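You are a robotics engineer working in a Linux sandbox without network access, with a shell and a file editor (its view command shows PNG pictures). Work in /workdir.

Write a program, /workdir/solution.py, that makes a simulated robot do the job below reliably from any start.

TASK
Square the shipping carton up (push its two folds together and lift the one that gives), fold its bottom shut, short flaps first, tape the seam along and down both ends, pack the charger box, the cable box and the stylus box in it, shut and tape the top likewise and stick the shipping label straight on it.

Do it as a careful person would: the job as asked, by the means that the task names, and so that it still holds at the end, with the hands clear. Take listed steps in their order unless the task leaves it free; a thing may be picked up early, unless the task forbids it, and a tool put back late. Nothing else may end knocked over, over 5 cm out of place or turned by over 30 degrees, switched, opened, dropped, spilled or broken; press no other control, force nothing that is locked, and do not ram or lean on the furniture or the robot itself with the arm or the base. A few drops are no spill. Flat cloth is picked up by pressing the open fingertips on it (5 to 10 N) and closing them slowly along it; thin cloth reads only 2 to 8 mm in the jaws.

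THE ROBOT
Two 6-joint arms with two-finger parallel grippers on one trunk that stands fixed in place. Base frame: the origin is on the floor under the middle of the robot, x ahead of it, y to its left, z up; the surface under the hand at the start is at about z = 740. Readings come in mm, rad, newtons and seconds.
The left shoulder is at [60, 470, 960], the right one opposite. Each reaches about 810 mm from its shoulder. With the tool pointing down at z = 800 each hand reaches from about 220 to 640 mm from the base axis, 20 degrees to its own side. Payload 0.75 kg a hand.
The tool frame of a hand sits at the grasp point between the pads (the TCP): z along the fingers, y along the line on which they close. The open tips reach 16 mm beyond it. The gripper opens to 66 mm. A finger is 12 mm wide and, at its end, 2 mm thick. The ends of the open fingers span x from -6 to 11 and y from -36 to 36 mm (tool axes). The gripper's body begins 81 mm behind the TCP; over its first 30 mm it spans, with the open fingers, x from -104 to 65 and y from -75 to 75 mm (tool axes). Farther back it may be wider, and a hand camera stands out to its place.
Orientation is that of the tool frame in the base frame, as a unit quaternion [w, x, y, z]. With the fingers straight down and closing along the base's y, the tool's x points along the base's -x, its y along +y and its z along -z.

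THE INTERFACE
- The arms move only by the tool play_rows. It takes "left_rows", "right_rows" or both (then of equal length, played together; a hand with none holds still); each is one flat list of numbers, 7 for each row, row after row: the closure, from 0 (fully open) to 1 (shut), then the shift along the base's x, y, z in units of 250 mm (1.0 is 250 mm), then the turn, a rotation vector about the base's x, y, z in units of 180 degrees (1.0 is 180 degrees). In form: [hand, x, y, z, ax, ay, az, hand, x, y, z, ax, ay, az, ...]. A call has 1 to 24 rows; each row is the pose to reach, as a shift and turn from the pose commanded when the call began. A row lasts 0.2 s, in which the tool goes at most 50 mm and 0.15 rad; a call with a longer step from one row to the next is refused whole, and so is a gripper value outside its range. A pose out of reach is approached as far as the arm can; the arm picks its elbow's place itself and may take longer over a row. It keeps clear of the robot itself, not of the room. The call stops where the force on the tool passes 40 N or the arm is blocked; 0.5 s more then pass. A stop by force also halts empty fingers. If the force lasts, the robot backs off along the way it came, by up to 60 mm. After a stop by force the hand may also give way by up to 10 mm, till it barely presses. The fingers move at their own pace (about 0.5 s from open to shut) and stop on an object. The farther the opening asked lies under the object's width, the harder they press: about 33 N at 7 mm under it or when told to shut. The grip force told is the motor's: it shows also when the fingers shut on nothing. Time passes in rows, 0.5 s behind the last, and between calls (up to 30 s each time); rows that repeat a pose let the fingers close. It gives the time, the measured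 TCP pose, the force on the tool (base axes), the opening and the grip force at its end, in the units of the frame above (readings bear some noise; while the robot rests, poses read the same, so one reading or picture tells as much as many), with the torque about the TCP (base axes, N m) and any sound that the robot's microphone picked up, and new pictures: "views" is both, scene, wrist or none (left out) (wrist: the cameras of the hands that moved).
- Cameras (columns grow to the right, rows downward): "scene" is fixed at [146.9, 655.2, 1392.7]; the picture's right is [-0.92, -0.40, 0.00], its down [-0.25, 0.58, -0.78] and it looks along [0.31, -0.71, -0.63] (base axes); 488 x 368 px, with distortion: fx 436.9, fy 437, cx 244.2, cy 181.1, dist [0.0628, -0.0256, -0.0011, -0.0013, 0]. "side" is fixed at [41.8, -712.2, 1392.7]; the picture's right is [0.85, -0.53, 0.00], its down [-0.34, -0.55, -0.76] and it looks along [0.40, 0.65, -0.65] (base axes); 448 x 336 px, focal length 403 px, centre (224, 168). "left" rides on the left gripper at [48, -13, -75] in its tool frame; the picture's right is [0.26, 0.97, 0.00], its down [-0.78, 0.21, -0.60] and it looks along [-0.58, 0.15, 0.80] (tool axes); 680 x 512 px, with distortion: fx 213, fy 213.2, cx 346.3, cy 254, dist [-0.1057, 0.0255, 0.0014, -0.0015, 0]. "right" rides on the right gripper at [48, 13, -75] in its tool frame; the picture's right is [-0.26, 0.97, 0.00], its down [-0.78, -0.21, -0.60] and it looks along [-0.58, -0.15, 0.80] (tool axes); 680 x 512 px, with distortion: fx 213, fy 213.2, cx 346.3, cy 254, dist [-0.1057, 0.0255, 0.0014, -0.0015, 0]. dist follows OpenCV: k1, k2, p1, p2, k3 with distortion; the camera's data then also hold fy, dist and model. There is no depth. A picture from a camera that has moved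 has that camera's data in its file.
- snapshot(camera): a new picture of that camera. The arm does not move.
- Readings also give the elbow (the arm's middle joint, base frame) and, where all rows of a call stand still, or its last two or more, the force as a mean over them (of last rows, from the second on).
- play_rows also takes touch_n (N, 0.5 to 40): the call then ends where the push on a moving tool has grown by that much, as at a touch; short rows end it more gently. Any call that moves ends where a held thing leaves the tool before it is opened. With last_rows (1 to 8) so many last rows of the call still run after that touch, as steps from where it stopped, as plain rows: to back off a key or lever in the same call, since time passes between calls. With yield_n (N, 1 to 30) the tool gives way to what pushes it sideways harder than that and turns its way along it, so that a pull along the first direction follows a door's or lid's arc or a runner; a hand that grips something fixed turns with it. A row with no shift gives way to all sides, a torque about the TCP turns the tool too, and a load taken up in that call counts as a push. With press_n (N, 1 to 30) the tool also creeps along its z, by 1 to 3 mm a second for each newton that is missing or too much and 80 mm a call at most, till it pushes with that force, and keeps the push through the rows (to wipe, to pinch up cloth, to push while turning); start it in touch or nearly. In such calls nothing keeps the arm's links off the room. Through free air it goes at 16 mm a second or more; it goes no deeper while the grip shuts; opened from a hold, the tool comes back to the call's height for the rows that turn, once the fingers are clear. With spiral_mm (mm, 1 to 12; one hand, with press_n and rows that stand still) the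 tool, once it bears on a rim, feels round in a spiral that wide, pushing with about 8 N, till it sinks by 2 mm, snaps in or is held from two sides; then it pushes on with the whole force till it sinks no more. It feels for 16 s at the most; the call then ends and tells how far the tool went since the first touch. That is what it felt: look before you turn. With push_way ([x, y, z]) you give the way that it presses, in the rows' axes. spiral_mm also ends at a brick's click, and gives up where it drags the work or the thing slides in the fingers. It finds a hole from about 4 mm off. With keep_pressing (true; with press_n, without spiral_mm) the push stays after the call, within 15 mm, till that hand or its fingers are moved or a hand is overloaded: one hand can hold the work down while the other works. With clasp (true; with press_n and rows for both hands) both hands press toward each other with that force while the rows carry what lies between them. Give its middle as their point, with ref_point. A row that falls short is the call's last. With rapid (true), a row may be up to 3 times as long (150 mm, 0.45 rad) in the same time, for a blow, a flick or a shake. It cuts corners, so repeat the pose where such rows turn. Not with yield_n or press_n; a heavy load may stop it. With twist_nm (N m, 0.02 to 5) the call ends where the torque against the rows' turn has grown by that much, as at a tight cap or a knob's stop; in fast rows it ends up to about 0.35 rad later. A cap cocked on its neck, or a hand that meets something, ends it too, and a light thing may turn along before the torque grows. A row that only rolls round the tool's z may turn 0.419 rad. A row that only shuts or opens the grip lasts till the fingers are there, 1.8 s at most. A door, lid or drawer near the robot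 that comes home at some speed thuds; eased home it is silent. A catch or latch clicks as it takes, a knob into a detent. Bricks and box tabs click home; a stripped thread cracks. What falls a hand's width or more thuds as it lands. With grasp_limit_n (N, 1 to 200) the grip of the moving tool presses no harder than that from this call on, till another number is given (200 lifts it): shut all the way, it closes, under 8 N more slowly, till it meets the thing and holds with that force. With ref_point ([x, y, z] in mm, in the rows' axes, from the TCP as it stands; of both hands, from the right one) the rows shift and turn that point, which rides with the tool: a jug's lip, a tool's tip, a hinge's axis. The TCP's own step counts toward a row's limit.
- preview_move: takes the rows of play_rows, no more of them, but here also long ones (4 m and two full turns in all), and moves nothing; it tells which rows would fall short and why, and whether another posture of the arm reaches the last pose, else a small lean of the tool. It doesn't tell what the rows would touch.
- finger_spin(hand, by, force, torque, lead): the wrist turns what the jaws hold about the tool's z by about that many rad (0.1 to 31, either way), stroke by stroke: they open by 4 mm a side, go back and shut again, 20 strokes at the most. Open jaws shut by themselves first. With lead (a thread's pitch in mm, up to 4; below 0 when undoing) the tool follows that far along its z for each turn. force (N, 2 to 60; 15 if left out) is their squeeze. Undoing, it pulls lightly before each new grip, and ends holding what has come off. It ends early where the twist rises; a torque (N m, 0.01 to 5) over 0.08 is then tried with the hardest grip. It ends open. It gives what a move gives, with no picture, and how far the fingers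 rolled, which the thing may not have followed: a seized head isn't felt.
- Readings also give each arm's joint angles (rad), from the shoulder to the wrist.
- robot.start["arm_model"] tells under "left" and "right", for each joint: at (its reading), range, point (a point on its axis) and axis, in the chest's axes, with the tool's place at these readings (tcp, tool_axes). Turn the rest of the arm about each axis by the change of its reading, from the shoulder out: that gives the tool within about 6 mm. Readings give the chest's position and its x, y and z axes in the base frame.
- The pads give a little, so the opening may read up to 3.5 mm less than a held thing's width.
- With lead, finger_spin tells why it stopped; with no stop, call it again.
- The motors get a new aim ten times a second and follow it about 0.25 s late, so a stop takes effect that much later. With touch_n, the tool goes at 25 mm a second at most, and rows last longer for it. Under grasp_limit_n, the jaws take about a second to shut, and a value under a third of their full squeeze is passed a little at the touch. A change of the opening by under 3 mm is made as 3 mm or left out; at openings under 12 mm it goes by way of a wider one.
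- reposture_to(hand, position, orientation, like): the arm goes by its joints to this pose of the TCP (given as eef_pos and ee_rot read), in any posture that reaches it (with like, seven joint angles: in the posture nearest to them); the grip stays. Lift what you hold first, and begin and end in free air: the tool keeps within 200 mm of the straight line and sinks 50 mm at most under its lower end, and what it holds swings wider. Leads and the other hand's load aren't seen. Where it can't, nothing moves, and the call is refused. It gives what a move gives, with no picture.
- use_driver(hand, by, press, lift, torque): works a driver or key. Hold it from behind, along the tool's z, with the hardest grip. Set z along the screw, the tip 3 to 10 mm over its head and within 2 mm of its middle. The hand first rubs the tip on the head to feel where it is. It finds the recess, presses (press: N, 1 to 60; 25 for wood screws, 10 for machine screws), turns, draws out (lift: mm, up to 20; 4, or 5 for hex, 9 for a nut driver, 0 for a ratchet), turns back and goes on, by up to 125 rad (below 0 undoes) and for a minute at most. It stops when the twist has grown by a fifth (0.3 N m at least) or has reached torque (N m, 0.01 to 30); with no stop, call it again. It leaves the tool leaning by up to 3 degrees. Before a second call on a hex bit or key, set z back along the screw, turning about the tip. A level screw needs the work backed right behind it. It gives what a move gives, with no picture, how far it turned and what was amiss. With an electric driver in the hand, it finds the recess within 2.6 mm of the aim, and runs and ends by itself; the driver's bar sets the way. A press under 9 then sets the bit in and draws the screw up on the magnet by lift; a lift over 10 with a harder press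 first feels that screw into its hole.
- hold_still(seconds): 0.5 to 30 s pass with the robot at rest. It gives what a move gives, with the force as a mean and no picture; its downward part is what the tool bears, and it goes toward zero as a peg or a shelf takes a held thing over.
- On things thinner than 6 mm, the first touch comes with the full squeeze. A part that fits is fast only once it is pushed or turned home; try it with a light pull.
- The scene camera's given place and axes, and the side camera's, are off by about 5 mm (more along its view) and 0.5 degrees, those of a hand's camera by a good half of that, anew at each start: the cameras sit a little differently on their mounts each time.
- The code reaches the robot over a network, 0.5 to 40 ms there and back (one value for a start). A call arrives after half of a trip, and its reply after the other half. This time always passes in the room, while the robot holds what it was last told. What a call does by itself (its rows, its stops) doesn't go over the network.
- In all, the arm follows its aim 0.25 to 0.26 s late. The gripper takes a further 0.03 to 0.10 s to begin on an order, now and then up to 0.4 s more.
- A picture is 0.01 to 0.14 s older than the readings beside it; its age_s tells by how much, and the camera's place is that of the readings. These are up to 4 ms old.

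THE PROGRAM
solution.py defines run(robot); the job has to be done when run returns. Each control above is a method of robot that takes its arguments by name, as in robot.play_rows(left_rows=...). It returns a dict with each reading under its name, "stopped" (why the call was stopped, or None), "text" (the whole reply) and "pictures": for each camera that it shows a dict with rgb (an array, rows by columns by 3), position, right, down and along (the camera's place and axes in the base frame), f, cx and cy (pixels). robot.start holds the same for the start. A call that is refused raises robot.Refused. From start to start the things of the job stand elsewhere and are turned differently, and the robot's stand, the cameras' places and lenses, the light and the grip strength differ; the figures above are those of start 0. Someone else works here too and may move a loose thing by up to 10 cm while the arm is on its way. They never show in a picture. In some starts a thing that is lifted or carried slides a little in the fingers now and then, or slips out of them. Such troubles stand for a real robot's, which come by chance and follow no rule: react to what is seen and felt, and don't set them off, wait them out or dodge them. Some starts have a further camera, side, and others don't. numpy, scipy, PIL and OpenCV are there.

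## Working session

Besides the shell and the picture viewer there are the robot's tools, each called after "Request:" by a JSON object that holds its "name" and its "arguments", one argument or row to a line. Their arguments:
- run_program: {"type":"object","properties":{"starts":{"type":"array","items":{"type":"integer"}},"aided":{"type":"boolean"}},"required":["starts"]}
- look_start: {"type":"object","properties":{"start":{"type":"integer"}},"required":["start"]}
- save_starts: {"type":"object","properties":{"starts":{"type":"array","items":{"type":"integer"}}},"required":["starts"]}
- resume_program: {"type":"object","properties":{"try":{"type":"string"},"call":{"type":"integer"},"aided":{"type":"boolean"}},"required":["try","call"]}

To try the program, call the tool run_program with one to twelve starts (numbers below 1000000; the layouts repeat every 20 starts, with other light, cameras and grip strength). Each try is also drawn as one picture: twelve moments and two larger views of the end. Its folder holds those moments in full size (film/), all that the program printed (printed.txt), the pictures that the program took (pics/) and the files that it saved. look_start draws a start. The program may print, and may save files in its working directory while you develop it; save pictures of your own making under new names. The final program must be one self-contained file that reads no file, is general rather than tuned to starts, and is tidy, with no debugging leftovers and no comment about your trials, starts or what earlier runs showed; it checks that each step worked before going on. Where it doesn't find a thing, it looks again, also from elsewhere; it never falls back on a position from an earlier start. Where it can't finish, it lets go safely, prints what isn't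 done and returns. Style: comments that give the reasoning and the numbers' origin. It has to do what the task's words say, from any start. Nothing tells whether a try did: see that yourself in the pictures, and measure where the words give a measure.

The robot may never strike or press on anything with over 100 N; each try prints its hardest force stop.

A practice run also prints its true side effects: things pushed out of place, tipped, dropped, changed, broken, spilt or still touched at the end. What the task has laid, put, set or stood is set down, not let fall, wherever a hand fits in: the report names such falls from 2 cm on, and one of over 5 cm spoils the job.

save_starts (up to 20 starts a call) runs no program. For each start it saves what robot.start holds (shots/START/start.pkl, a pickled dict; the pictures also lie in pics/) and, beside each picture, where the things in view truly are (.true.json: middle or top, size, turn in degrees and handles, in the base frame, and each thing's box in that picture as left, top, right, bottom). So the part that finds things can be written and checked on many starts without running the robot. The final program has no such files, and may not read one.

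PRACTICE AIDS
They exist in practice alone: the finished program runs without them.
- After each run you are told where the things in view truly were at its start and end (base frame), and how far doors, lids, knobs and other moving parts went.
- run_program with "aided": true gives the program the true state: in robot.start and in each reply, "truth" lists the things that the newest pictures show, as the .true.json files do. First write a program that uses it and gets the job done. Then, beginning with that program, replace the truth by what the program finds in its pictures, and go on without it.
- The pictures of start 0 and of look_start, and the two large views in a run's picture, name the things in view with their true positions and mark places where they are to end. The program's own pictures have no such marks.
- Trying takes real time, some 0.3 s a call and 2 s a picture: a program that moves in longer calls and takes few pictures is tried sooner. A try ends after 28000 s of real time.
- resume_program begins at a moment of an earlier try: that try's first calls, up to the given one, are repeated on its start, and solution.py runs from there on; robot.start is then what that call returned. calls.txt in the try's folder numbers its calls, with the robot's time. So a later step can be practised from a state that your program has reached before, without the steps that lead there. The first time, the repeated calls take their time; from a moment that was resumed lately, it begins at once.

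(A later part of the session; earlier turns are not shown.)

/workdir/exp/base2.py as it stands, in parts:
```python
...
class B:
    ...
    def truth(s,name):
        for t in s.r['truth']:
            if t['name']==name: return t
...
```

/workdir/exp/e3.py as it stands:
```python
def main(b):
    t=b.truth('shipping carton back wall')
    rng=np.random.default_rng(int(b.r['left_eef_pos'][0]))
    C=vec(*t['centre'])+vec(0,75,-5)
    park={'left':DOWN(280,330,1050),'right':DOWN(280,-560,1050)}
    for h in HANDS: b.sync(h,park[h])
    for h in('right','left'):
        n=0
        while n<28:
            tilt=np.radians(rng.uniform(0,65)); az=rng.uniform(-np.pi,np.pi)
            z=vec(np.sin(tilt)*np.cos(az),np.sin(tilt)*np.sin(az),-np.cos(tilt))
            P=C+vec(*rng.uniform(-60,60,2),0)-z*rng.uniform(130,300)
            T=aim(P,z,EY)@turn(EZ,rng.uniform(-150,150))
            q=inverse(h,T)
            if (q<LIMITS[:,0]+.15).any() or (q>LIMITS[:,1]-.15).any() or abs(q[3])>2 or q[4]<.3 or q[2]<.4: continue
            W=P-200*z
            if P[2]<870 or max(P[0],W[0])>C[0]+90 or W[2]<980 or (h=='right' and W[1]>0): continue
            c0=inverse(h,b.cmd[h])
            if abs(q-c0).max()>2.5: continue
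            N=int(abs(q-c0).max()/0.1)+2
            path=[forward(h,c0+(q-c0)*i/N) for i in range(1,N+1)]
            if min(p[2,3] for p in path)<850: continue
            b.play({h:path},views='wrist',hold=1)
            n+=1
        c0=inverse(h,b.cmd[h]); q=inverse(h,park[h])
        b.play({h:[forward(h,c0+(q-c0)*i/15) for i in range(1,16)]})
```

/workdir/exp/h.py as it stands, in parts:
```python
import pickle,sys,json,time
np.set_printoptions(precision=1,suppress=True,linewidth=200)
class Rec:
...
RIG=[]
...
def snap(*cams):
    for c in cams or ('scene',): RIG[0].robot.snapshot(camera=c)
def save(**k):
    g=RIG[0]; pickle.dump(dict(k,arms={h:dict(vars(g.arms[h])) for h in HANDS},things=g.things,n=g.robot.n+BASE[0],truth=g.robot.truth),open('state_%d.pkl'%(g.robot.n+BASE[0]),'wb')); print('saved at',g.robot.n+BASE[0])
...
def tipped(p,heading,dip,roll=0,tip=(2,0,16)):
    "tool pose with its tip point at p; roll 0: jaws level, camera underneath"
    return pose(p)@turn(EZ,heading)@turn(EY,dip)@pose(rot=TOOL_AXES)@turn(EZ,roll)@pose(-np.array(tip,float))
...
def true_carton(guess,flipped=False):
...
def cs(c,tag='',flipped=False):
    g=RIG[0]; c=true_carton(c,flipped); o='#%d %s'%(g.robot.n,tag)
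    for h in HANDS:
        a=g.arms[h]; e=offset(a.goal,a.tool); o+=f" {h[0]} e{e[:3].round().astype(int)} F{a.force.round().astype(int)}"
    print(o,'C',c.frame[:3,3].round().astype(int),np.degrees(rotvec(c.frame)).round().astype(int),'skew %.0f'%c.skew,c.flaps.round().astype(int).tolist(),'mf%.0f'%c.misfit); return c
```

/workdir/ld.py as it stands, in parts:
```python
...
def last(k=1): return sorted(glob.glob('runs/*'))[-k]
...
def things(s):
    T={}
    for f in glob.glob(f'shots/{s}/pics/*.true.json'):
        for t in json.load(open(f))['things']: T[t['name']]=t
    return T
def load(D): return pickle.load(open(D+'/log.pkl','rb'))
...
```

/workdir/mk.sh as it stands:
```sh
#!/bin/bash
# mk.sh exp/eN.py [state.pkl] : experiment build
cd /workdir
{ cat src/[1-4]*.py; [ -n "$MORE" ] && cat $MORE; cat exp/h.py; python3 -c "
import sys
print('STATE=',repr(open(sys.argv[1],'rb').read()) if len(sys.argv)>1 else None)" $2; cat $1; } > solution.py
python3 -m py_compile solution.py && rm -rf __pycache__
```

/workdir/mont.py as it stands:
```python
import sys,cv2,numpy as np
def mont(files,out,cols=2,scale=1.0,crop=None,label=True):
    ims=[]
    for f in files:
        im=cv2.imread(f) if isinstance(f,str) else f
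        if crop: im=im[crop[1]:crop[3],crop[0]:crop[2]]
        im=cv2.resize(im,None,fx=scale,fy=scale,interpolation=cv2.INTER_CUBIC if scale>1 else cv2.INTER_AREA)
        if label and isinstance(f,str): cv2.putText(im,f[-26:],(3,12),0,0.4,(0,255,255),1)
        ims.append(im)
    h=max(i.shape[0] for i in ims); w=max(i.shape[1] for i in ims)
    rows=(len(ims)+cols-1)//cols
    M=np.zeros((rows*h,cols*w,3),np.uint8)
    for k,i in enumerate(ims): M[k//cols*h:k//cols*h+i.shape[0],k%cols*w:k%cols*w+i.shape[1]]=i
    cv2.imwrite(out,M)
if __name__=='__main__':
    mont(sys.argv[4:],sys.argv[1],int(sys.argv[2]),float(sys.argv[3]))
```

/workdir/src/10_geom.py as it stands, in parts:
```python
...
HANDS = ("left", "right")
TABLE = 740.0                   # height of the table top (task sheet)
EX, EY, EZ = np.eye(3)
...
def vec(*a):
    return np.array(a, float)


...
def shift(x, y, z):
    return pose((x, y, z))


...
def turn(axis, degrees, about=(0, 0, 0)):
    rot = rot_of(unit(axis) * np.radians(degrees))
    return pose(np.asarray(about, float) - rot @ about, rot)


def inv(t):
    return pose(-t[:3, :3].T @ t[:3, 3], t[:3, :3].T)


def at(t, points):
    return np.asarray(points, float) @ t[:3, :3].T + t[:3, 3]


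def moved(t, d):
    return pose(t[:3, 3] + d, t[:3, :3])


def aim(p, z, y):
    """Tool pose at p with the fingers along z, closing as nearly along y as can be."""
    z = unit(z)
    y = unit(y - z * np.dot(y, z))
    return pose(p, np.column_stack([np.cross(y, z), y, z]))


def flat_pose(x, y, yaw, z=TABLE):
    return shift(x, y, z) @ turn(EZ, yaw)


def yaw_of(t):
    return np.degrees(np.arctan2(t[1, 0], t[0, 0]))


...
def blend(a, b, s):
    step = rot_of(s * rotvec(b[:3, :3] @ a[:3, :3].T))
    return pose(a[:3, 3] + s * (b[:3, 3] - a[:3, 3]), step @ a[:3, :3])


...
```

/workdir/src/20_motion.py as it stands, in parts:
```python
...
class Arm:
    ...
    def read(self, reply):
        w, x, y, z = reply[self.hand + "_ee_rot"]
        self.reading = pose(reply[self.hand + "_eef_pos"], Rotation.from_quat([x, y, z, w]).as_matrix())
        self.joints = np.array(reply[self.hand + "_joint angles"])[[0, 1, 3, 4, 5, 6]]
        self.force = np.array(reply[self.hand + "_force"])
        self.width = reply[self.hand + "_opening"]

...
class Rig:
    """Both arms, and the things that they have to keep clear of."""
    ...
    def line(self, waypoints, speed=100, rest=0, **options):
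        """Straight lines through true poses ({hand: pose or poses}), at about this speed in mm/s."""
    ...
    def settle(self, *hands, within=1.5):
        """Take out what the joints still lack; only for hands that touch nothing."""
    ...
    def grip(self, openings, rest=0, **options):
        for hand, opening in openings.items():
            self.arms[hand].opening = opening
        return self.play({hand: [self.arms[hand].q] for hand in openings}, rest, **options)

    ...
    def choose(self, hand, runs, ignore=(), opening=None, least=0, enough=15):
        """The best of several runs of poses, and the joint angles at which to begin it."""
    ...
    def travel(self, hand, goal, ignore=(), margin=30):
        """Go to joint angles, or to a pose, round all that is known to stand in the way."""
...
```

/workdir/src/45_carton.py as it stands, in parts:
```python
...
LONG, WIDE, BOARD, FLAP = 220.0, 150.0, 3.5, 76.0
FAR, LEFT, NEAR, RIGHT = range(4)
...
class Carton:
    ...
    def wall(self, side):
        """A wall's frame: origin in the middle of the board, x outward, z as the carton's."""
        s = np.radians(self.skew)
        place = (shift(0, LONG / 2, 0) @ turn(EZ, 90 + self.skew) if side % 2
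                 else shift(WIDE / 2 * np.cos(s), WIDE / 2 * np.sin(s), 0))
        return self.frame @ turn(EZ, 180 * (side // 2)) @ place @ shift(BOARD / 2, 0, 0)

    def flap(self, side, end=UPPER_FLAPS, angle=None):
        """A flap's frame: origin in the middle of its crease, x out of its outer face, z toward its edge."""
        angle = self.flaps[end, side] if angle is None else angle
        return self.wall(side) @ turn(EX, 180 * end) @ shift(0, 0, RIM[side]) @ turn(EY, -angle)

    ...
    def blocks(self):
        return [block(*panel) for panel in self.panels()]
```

```bash
cd /workdir && ./o | cut -c1-190; ./pv 4 4 0.5
```

```text
runs/028_start14
#1 start l e[4 2 6] F[ 5 -1 -6] r e[ 5 -5  2] F[-10 -11   2] C [426 -92 820] [ -1 -90  -2] skew 2 [[0, 0, 0, 0], [0, 0, 0, 0]] mf1
#2 down l e[5 3 6] F[ 5  1 -5] r e[ 6 -4  6] F[ 1 -6 10] C [427 -91 820] [ -1 -90  -2] skew 2 [[0, 0, 0, 0], [0, 0, 0, 0]] mf1
#3 left away l e[-1 -1  4] F[ 9 -5 -6] r e[4 1 5] F[-2 -2  7] C [425 -87 819] [ -1 -90  -1] skew 2 [[0, 0, 0, 0], [0, 0, 0, 0]] mf1
#4 100 l e[-2  0  4] F[ 9 -4 -6] r e[ 3 -1  5] F[-9 -7  2] C [425 -76 817] [ -1 -90  -1] skew 11 [[0, 0, 0, 0], [0, 0, 0, 0]] mf1
#5 110 l e[-2  0  4] F[ 8 -4 -7] r e[3 0 4] F[-12  -8   2] C [426 -63 813] [ -1 -90  -1] skew 21 [[0, 0, 0, 0], [0, 0, 0, 0]] mf1
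#6 120 l e[-2  0  4] F[ 8 -5 -6] r e[4 1 4] F[-12  -9   1] C [426 -52 808] [ -1 -90  -1] skew 31 [[0, 0, 0, 0], [0, 0, 0, 0]] mf1
#7 128 l e[-3  0  4] F[ 7 -4 -6] r e[4 1 4] F[-11 -10   1] C [427 -43 802] [ -1 -90  -1] skew 39 [[0, 0, 0, 0], [0, 0, 0, 0]] mf1
#8 134 l e[-3  0  4] F[ 7 -3 -6] r e[3 0 5] F[-11 -12   0] C [427 -37 798] [ -2 -90  -1] skew 44 [[0, 0, 0, 0], [0, 0, 0, 0]] mf1
#10 rel l e[-3  0  4] F[ 4 -2 -6] r e[0 0 0] F[ 8  3 -6] C [ 424 -108  817] [ -2 -90  -2] skew -13 [[0, 0, 0, 0], [0, 0, 0, 0]] mf0
   choose left 18 17 gap 30 [ 0.6  0.7  1.8 -1.2 -0.7 -0.9]
   choose right 2 2 gap 19 [ 0.   0.6  2.1  1.4  1.3 -2.7]
#15 near l e[-1 -1  0] F[-9  7  4] r e[ 1  0 -1] F[ 4 -1  2] C [ 424 -109  816] [ -2 -90  -2] skew -14 [[0, 0, 0, 0], [0, 0, 0, 0]] mf1
#16 clasp l e[2 1 0] F[-9 10  6] r e[-1 -2 -1] F[-8 -4  4] C [ 423 -111  835] [-10 -89   6] skew -28 [[0, 0, 0, 0], [0, 0, 0, 0]] mf1
#17 4 l e[ 0 -1  0] F[ 0  2 -8] r e[-1  0 -1] F[ 1 -1 -8] C [423 -93 813] [ -2 -90  -2] skew -22 [[0, 0, 0, 0], [0, 0, 0, 0]] mf1
#18 7 l e[ 3 -1 -1] F[-7 10  3] r e[0 0 2] F[-11   1   4] C [423 -93 813] [ -2 -90  -2] skew -22 [[0, 0, 0, 0], [0, 0, 0, 0]] mf1
#19 10 l e[3 0 0] F[-8 11  3] r e[-1  0  2] F[3 1 3] C [423 -93 813] [ -2 -90  -2] skew -22 [[0, 0, 0, 0], [0, 0, 0, 0]] mf1
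#20 11 l e[ 2 -2  4] F[ 2 -4  4] r e[-3  0  2] F[-9  1  6] C [422 -87 805] [ -3 -90  -3] skew -34 [[0, 0, 0, 0], [0, 0, 0, 0]] mf1
#24 free l e[3 0 0] F[  9 -11  -6] r e[-2  1  2] F[-10   3   8] C [422 -84 803] [ -4 -90  -4] skew -38 [[0, 0, 0, 0], [0, 0, 0, 0]] mf1
saved at 125
```

```bash
cd /workdir && D=runs/028_start14; ls $D/film; tail -16 $D/calls.txt | tr '\n' ';'; python3 mont.py v/a.png 3 1 $(ls $D/film/*.png | tail -5 | head -3)
```

```text
00_176s.png
01_176s.png
02_176s.png
03_176s.png
04_185s.png
05_185s.png
06_190s.png
07_190s.png
08_202s.png
09_210s.png
10_210s.png
11_210s.png
110 190.1 s play_rows;111 190.1 s snapshot;112 192.5 s play_rows;113 196.7 s play_rows;114 197.7 s play_rows;115 198.4 s play_rows;116 199.1 s play_rows;117 200.1 s play_rows;118 201.9 s play_rows;119 204.8 s play_rows;120 207.8 s play_rows;121 208.8 s play_rows;122 210.1 s play_rows;123 210.2 s snapshot;124 210.2 s snapshot;125 210.3 s snapshot;
```

View /workdir/v/a.png

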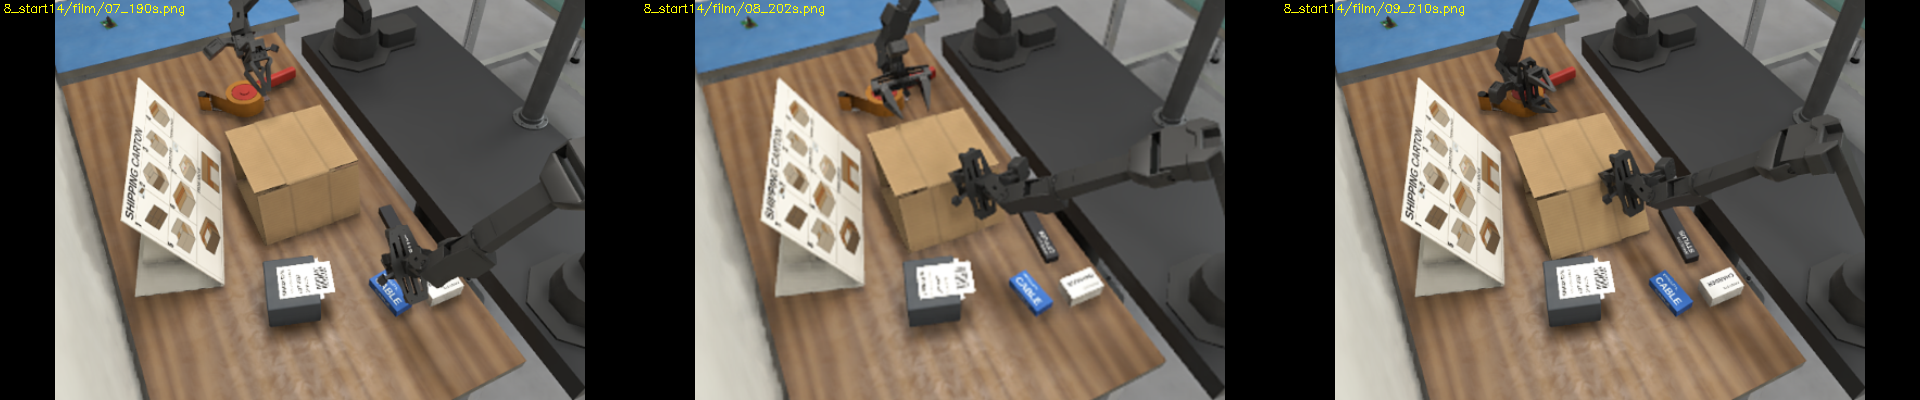

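```bash
cd /workdir && cat >> ld.py <<'EOF'
exec(open('/workdir/exp/h.py').read().replace('precision=1','precision=1'))
class _R: pass
def replay(D,n):
    "Rig-like state at reply n of run D"
    L=load(D); R=_R(); R.truth={}; R.n=n
    for d in L[:n]:
        for t in d.get('truth') or []: R.truth[t['name']]=dict(t,n=d['n'])
        if 'left_eef_pos' in d: R.start=d
    g=Rig(R); RIG[:]=[g]
    for h in HANDS: g.arms[h].error=L[n-1]['err'][h]
    return g
EOF
python3 - <<'EOF'
from ld import *
c=Carton(flat_pose(424,-109,-2,816)@turn(EY,-90))
for n in(15,16):
    g=replay(last(),n); c=true_carton(c); print(n,c.frame[:3,3],c.skew,c.frame[:3,1])
    for h,k,ps in(('left',LEFT,[(-6,0,16),(4,0,16),(11,0,16)]),('right',RIGHT,[(x,y,16) for y in(-34,34) for x in(-6,11)])):
        T=g.arms[h].tool; print(h,T[:3,2].round(2).tolist(),at(inv(c.wall(k))@T,ps).round(1).tolist(), g.arms[h].width)
EOF
```

```text
15 [ 424.1 -109.   816.5] -13.799999999999997 [0. 1. 0.]
left [0.16, -0.89, -0.42] [[3.4, -14.4, 10.2], [5.5, -13.9, 0.5], [7.0, -13.6, -6.4]] 0.0
right [0.03, 0.95, -0.3] [[-0.4, 24.0, -35.2], [8.3, 9.4, -35.2], [-0.5, 24.0, 32.8], [8.3, 9.5, 32.8]] 66.0
16 [ 422.7 -110.9  834.8] -27.5 [ 0.   1.  -0.2]
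left [0.16, -0.89, -0.42] [[3.0, -16.5, 7.6], [5.2, -15.8, -2.1], [6.6, -15.3, -8.9]] 0.0
right [0.03, 0.95, -0.3] [[-2.0, -16.4, -35.5], [7.7, -30.4, -35.5], [-1.4, -15.8, 32.5], [8.3, -29.7, 32.5]] 66.0
```

```bash
cd /workdir
cat > exp/e17.py <<'EOF'
def main(g,S):
    s=S['s']; snap('scene'); flat=S['flat']
    def fold(a,r=150): return vec(0,-35-r*np.cos(np.radians(a)),3.7+r*np.sin(np.radians(a)))
    def T(a,r=150): return flat@tipped(fold(a,r),90,62-min(a,90)*.25+max(a-90,0)*.6,90*s,(4,-33*s,16))
    c=Carton(flat@shift(0,75,78.5)@turn(EY,-90))
    g.line({'right':moved(T(90,146),(0,7,0))},speed=40)
    L=g.arms['left'].goal
    g.line({'left':[moved(L,(0,30,10)),moved(L,(-60,200,90))]})
    g.line({'right':[moved(T(a,146),(0,5,0)) for a in(100,110,120,128,134)]},speed=50,rest=20); c=cs(c,'over')
    g.line({'right':[moved(T(a,146),(0,5,0)) for a in range(130,79,-10)]+[moved(T(75),(0,-50,30))]},speed=70); snap('scene'); c=cs(c,'rel')
    g.things['carton']=c.blocks(); save(c=vars(c))
    end=flat_pose(370,-170,0,TABLE+126.5)
    def tip(k):
        F=blend(c.frame,end,k); t=np.radians(90*k); F[2,3]=TABLE+126.5*np.sin(t)+76*np.cos(t); return F
    runs=[]
    for dip in(35,45,55):
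        for sg in(1,-1):
            f=c.flap(RIGHT); d=np.radians(dip); z=-f[:3,2]*np.cos(d)-f[:3,1]*np.sin(d)
            G=aim(at(f,(0,0,55)),z,sg*f[:3,0])@shift(-2,0,-12)
            runs.append([G@shift(0,0,-60)]+[tip(k/9)@inv(c.frame)@G for k in range(10)])
    g.grip({'right':24})
    R,q=g.choose('right',runs,ignore=['carton'])
    g.travel('right',q); g.settle('right'); g.line({'right':R[1]}); g.settle('right'); c=cs(c,'at'); g.grip({'right':0}); c1=cs(c,'grip')
    for a,b in((2,5),(5,8),(8,11)): g.line({'right':R[a:b]}); c1=cs(c1,b)
    g.grip({'right':24}); g.line({'right':R[-1]@shift(0,0,-70)}); snap('scene'); c=cs(c1,'stands')
    g.things['carton']=c.blocks(); save(c=vars(c))
    g.grip({'right':0})
    def P(side,f,yaw,roll):
        F=c.flap(side,angle=f); hd=yaw_of(c.wall(side))+180+yaw
        return tipped(at(F,(BOARD/2,0,np.interp(f,(0,90,140),(55,45,35)))),hd,np.interp(f,(0,90,150),(35,55,75)),roll,(4,0,16))
    A=list(range(-20,151,10)); runs={}
    for h,side,yaws in(('left',LEFT,(0,15)),('right',RIGHT,(0,-15))):
        runs[h],q=g.choose(h,[[P(side,f,y,r) for f in A] for y in yaws for r in(0,90,-90,180)],ignore=['carton','arm']); g.travel(h,q)
    g.settle(*HANDS)
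    for top in(90,120,150):
        k=A.index(top)+1
        g.line({h:runs[h][1:k] for h in HANDS},speed=80); c1=cs(c,top)
        g.line({h:runs[h][k-1:3:-1] for h in HANDS},speed=80); c1=cs(c,'rel')
    g.line({h:moved(runs[h][3],(0,0,80)) for h in HANDS}); snap('scene','right'); c=cs(c,'end'); save(c=vars(c))
EOF
./mk.sh exp/e17.py runs/017_start14/state_101.pkl
```

```text
(no output)
```

Request:
{"name": "resume_program", "arguments": {
  "try": "017_start14",
  "call": 101,
  "aided": true
}}

```text
start 14: the program ran to its end; ended at 214 s after 20 calls; force stops 0; side effects: none; picture: runs/029_start14/film.png
truly, at the start (base frame, mm): shipping carton middle [424.0, -91.0, 742.0], turned -92.0 degrees; charger box middle [356.0, 84.0, 758.0], turned 37.0 degrees; shipping carton inside top [380.0, -89.0, 818.0], turned -92.0 degrees; cable box middle [357.0, 255.0, 752.0], turned 98.0 degrees; stylus box middle [258.0, 123.0, 751.0], turned -97.0 degrees; shipping label middle [526.0, 179.0, 815.0], turned -107.0 degrees; shipping carton left bottom flap middle [341.0, -53.0, 748.0], turned to 0.0 degrees (shut 90.0, open 0.0); shipping carton front bottom flap middle [335.0, -88.0, 742.0], turned to 0.0 degrees (shut 90.0, open 0.0); shipping carton left wall middle [426.0, -56.0, 748.0], turned to 2.0 degrees (shut 90.0, open 0.0); label feeder middle [551.0, 172.0, 777.0], turned -107.0 degrees; shipping carton back bottom flap middle [330.0, -238.0, 751.0], turned to 0.0 degrees (shut 90.0, open 0.0); shipping carton back wall middle [419.0, -241.0, 751.0], turned to 178.0 degrees (shut 90.0, open 0.0); shipping carton left top flap middle [510.0, -59.0, 748.0], turned to 0.0 degrees (shut 90.0, open 0.0); shipping carton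 front top flap middle [513.0, -94.0, 742.0], turned to 0.0 degrees (shut 90.0, open 0.0); shipping carton back top flap middle [508.0, -244.0, 751.0], turned to 0.0 degrees (shut 90.0, open 0.0); leaflet middle [704.0, -155.0, 873.0], turned -108.0 degrees
truly, at the end (base frame, mm): shipping carton middle [305.0, -157.0, 866.0], turned -93.0 degrees; charger box middle [253.0, 292.0, 758.0], turned -1.0 degrees; shipping carton inside top [382.0, -161.0, 911.0], turned -93.0 degrees; cable box middle [357.0, 255.0, 752.0], turned 98.0 degrees; stylus box middle [258.0, 123.0, 751.0], turned -97.0 degrees; shipping label middle [526.0, 179.0, 815.0], turned -107.0 degrees; shipping carton right bottom flap middle [374.0, -283.0, 951.0], turned to -0.4 degrees (shut 90.0, open 0.0); shipping carton right wall middle [374.0, -283.0, 866.0], turned to 82.3 degrees (shut 90.0, open 0.0); shipping carton back bottom flap middle [456.0, -185.0, 955.0], turned to 0.0 degrees (shut 90.0, open 0.0); shipping carton front bottom flap middle [305.0, -157.0, 955.0], turned to 0.3 degrees (shut 90.0, open 0.0); shipping carton back wall middle [456.0, -185.0, 866.0], turned to 97.7 degrees (shut 90.0, open 0.0); shipping carton right top flap middle [374.0, -283.0, 782.0], turned to -0.0 degrees (shut 90.0, open 0.0); label feeder middle [551.0, 172.0, 777.0], turned -107.0 degrees; shipping carton left bottom flap middle [387.0, -60.0, 951.0], turned to 0.0 degrees (shut 90.0, open 0.0); shipping carton back top flap middle [456.0, -185.0, 778.0], turned to 0.0 degrees (shut 90.0, open 0.0); shipping carton front top flap middle [306.0, -157.0, 778.0], turned to 1.3 degrees (shut 90.0, open 0.0)
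truly, parts that move: shipping carton left bottom flap turns from 90 (shut) to 0 (open) degrees: 0 at the start, 0 to 0 on the way, 0 at the end; shipping carton front bottom flap turns from 90 (shut) to 0 (open) degrees: 0 at the start, 0 to 0.4 on the way, 0.3 at the end; shipping carton left wall turns from 90 (shut) to 0 (open) degrees: 2 at the start, 2 to 133.9 on the way, 79.6 at the end; shipping carton back bottom flap turns from 90 (shut) to 0 (open) degrees: 0 at the start, 0 to 0 on the way, 0 at the end; shipping carton back wall turns from 90 (shut) to 0 (open) degrees: 178 at the start, 46.1 to 178 on the way, 97.7 at the end; shipping carton left top flap turns from 90 (shut) to 0 (open) degrees: 0 at the start, 0 to 0 on the way, 0 at the end; shipping carton front top flap turns from 90 (shut) to 0 (open) degrees: 0 at the start, 0 to 3.9 on the way, 1.3 at the end; shipping carton back top flap turns from 90 (shut) to 0 (open) degrees: 0 at the start, 0 to 0 on the way, 0 at the end
EXC
```

```bash
cd /workdir && ./o | cut -c1-190; ./pv 3 3 0.6
```

```text
runs/029_start14
#5 over l e[-3  0  4] F[ 6 -3 -6] r e[4 1 6] F[-8 -8  1] C [427 -36 797] [ -2 -90  -1] skew 44 [[0, 0, 0, 0], [0, 0, 0, 0]] mf1
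#7 rel l e[-3  0  5] F[ 4 -2 -5] r e[ 0 -1 -1] F[ 4  3 -7] C [ 424 -104  817] [ -1 -90  -2] skew -10 [[0, 0, 0, 0], [0, 0, 0, 0]] mf1
saved at 108
   choose right 6 6 gap 22 [ 1.3  0.1  2.5 -1.4  0.7  2.5]
#15 at l e[-3  0  6] F[ 3 -1 -3] r e[-1  0 -2] F[ 3  7 -8] C [ 424 -103  817] [ -1 -90  -2] skew -10 [[0, 0, 0, 0], [0, 0, 0, 0]] mf1
#16 grip l e[-3  0  6] F[ 2 -2 -2] r e[-1  0 -2] F[ 3  8 -3] C [ 424 -105  817] [ -1 -90  -1] skew -11 [[0, 0, 0, 0], [0, 0, 0, 0]] mf1
#17 5 l e[-3  0  6] F[ 2 -2 -3] r e[-1  1 -1] F[  0   1 -10] C [ 411 -127  870] [ -1 -60  -2] skew -10 [[0, 0, 0, 0], [0, 0, 0, 0]] mf2
#18 8 l e[-3  0  6] F[ 3 -1 -4] r e[-1  0  1] F[-10  -6  -3] C [ 397 -152  889] [ -1 -30  -3] skew -9 [[0, 0, 0, -1], [0, 0, 0, 0]] mf2
#19 11 l e[-3  0  6] F[ 2 -1 -3] r e[0 0 3] F[-15  -6   0] C [ 380 -171  867] [ 0  0 -3] skew -8 [[0, 0, 0, 0], [0, 0, 4, 0]] mf2
Traceback (most recent call last):
  File "solution.py", line 796, in run
    try: main(g,S)
         ~~~~^^^^^
  File "solution.py", line 900, in main
    g.grip({'right':24}); g.line({'right':R[-1]@shift(0,0,-70)}); snap('scene'); c=cs(c1,'stands')
                          ~~~~~~^^^^^^^^^^^^^^^^^^^^^^^^^^^^^^^^
  File "solution.py", line 381, in line
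    raise Failed("a move lies out of the arm's reach")
<run_path>.Failed: a move lies out of the arm's reach
```

```bash
cd /workdir && ls && cat mk.sh o pv && wc -l src/* exp/*
```

```text
cal1.pkl
cal1.py
cal2.py
dev.py
exp
lay.py
ld.py
mk.sh
mont.py
o
pics
pv
runs
shots
solution.py
src
st14.pkl
start0
v
#!/bin/bash
# mk.sh exp/eN.py [state.pkl] : experiment build
cd /workdir
{ cat src/[1-4]*.py; [ -n "$MORE" ] && cat $MORE; cat exp/h.py; python3 -c "
import sys
print('STATE=',repr(open(sys.argv[1],'rb').read()) if len(sys.argv)>1 else None)" $2; cat $1; } > solution.py
python3 -m py_compile solution.py && rm -rf __pycache__
#!/bin/bash
cd /workdir; D=$(ls -d runs/* | tail -1); echo $D; cat $D/out.txt
#!/bin/bash
# pv N cols scale : montage of the newest run's last N pictures
cd /workdir; D=$(ls -d runs/* | tail -1); python3 mont.py v/a.png ${2:-3} ${3:-0.7} $(ls $D/pics/*.png | sort | tail -$1)
  163 src/10_geom.py
  296 src/20_motion.py
  130 src/30_view.py
  130 src/40_calibrate.py
   38 src/45_carton.py
   78 exp/base.py
   42 exp/base2.py
   17 exp/e1.py
   15 exp/e10.py
   19 exp/e11.py
   10 exp/e12.py
   13 exp/e13.py
   26 exp/e14.py
   14 exp/e15.py
   31 exp/e16.py
   39 exp/e17.py
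   20 exp/e2.py
   26 exp/e3.py
   19 exp/e4.py
    9 exp/e5.py
   20 exp/e6.py
    9 exp/e7.py
   16 exp/e8.py
   17 exp/e9.py
  117 exp/h.py
   26 exp/kin.py
 1340 total
```

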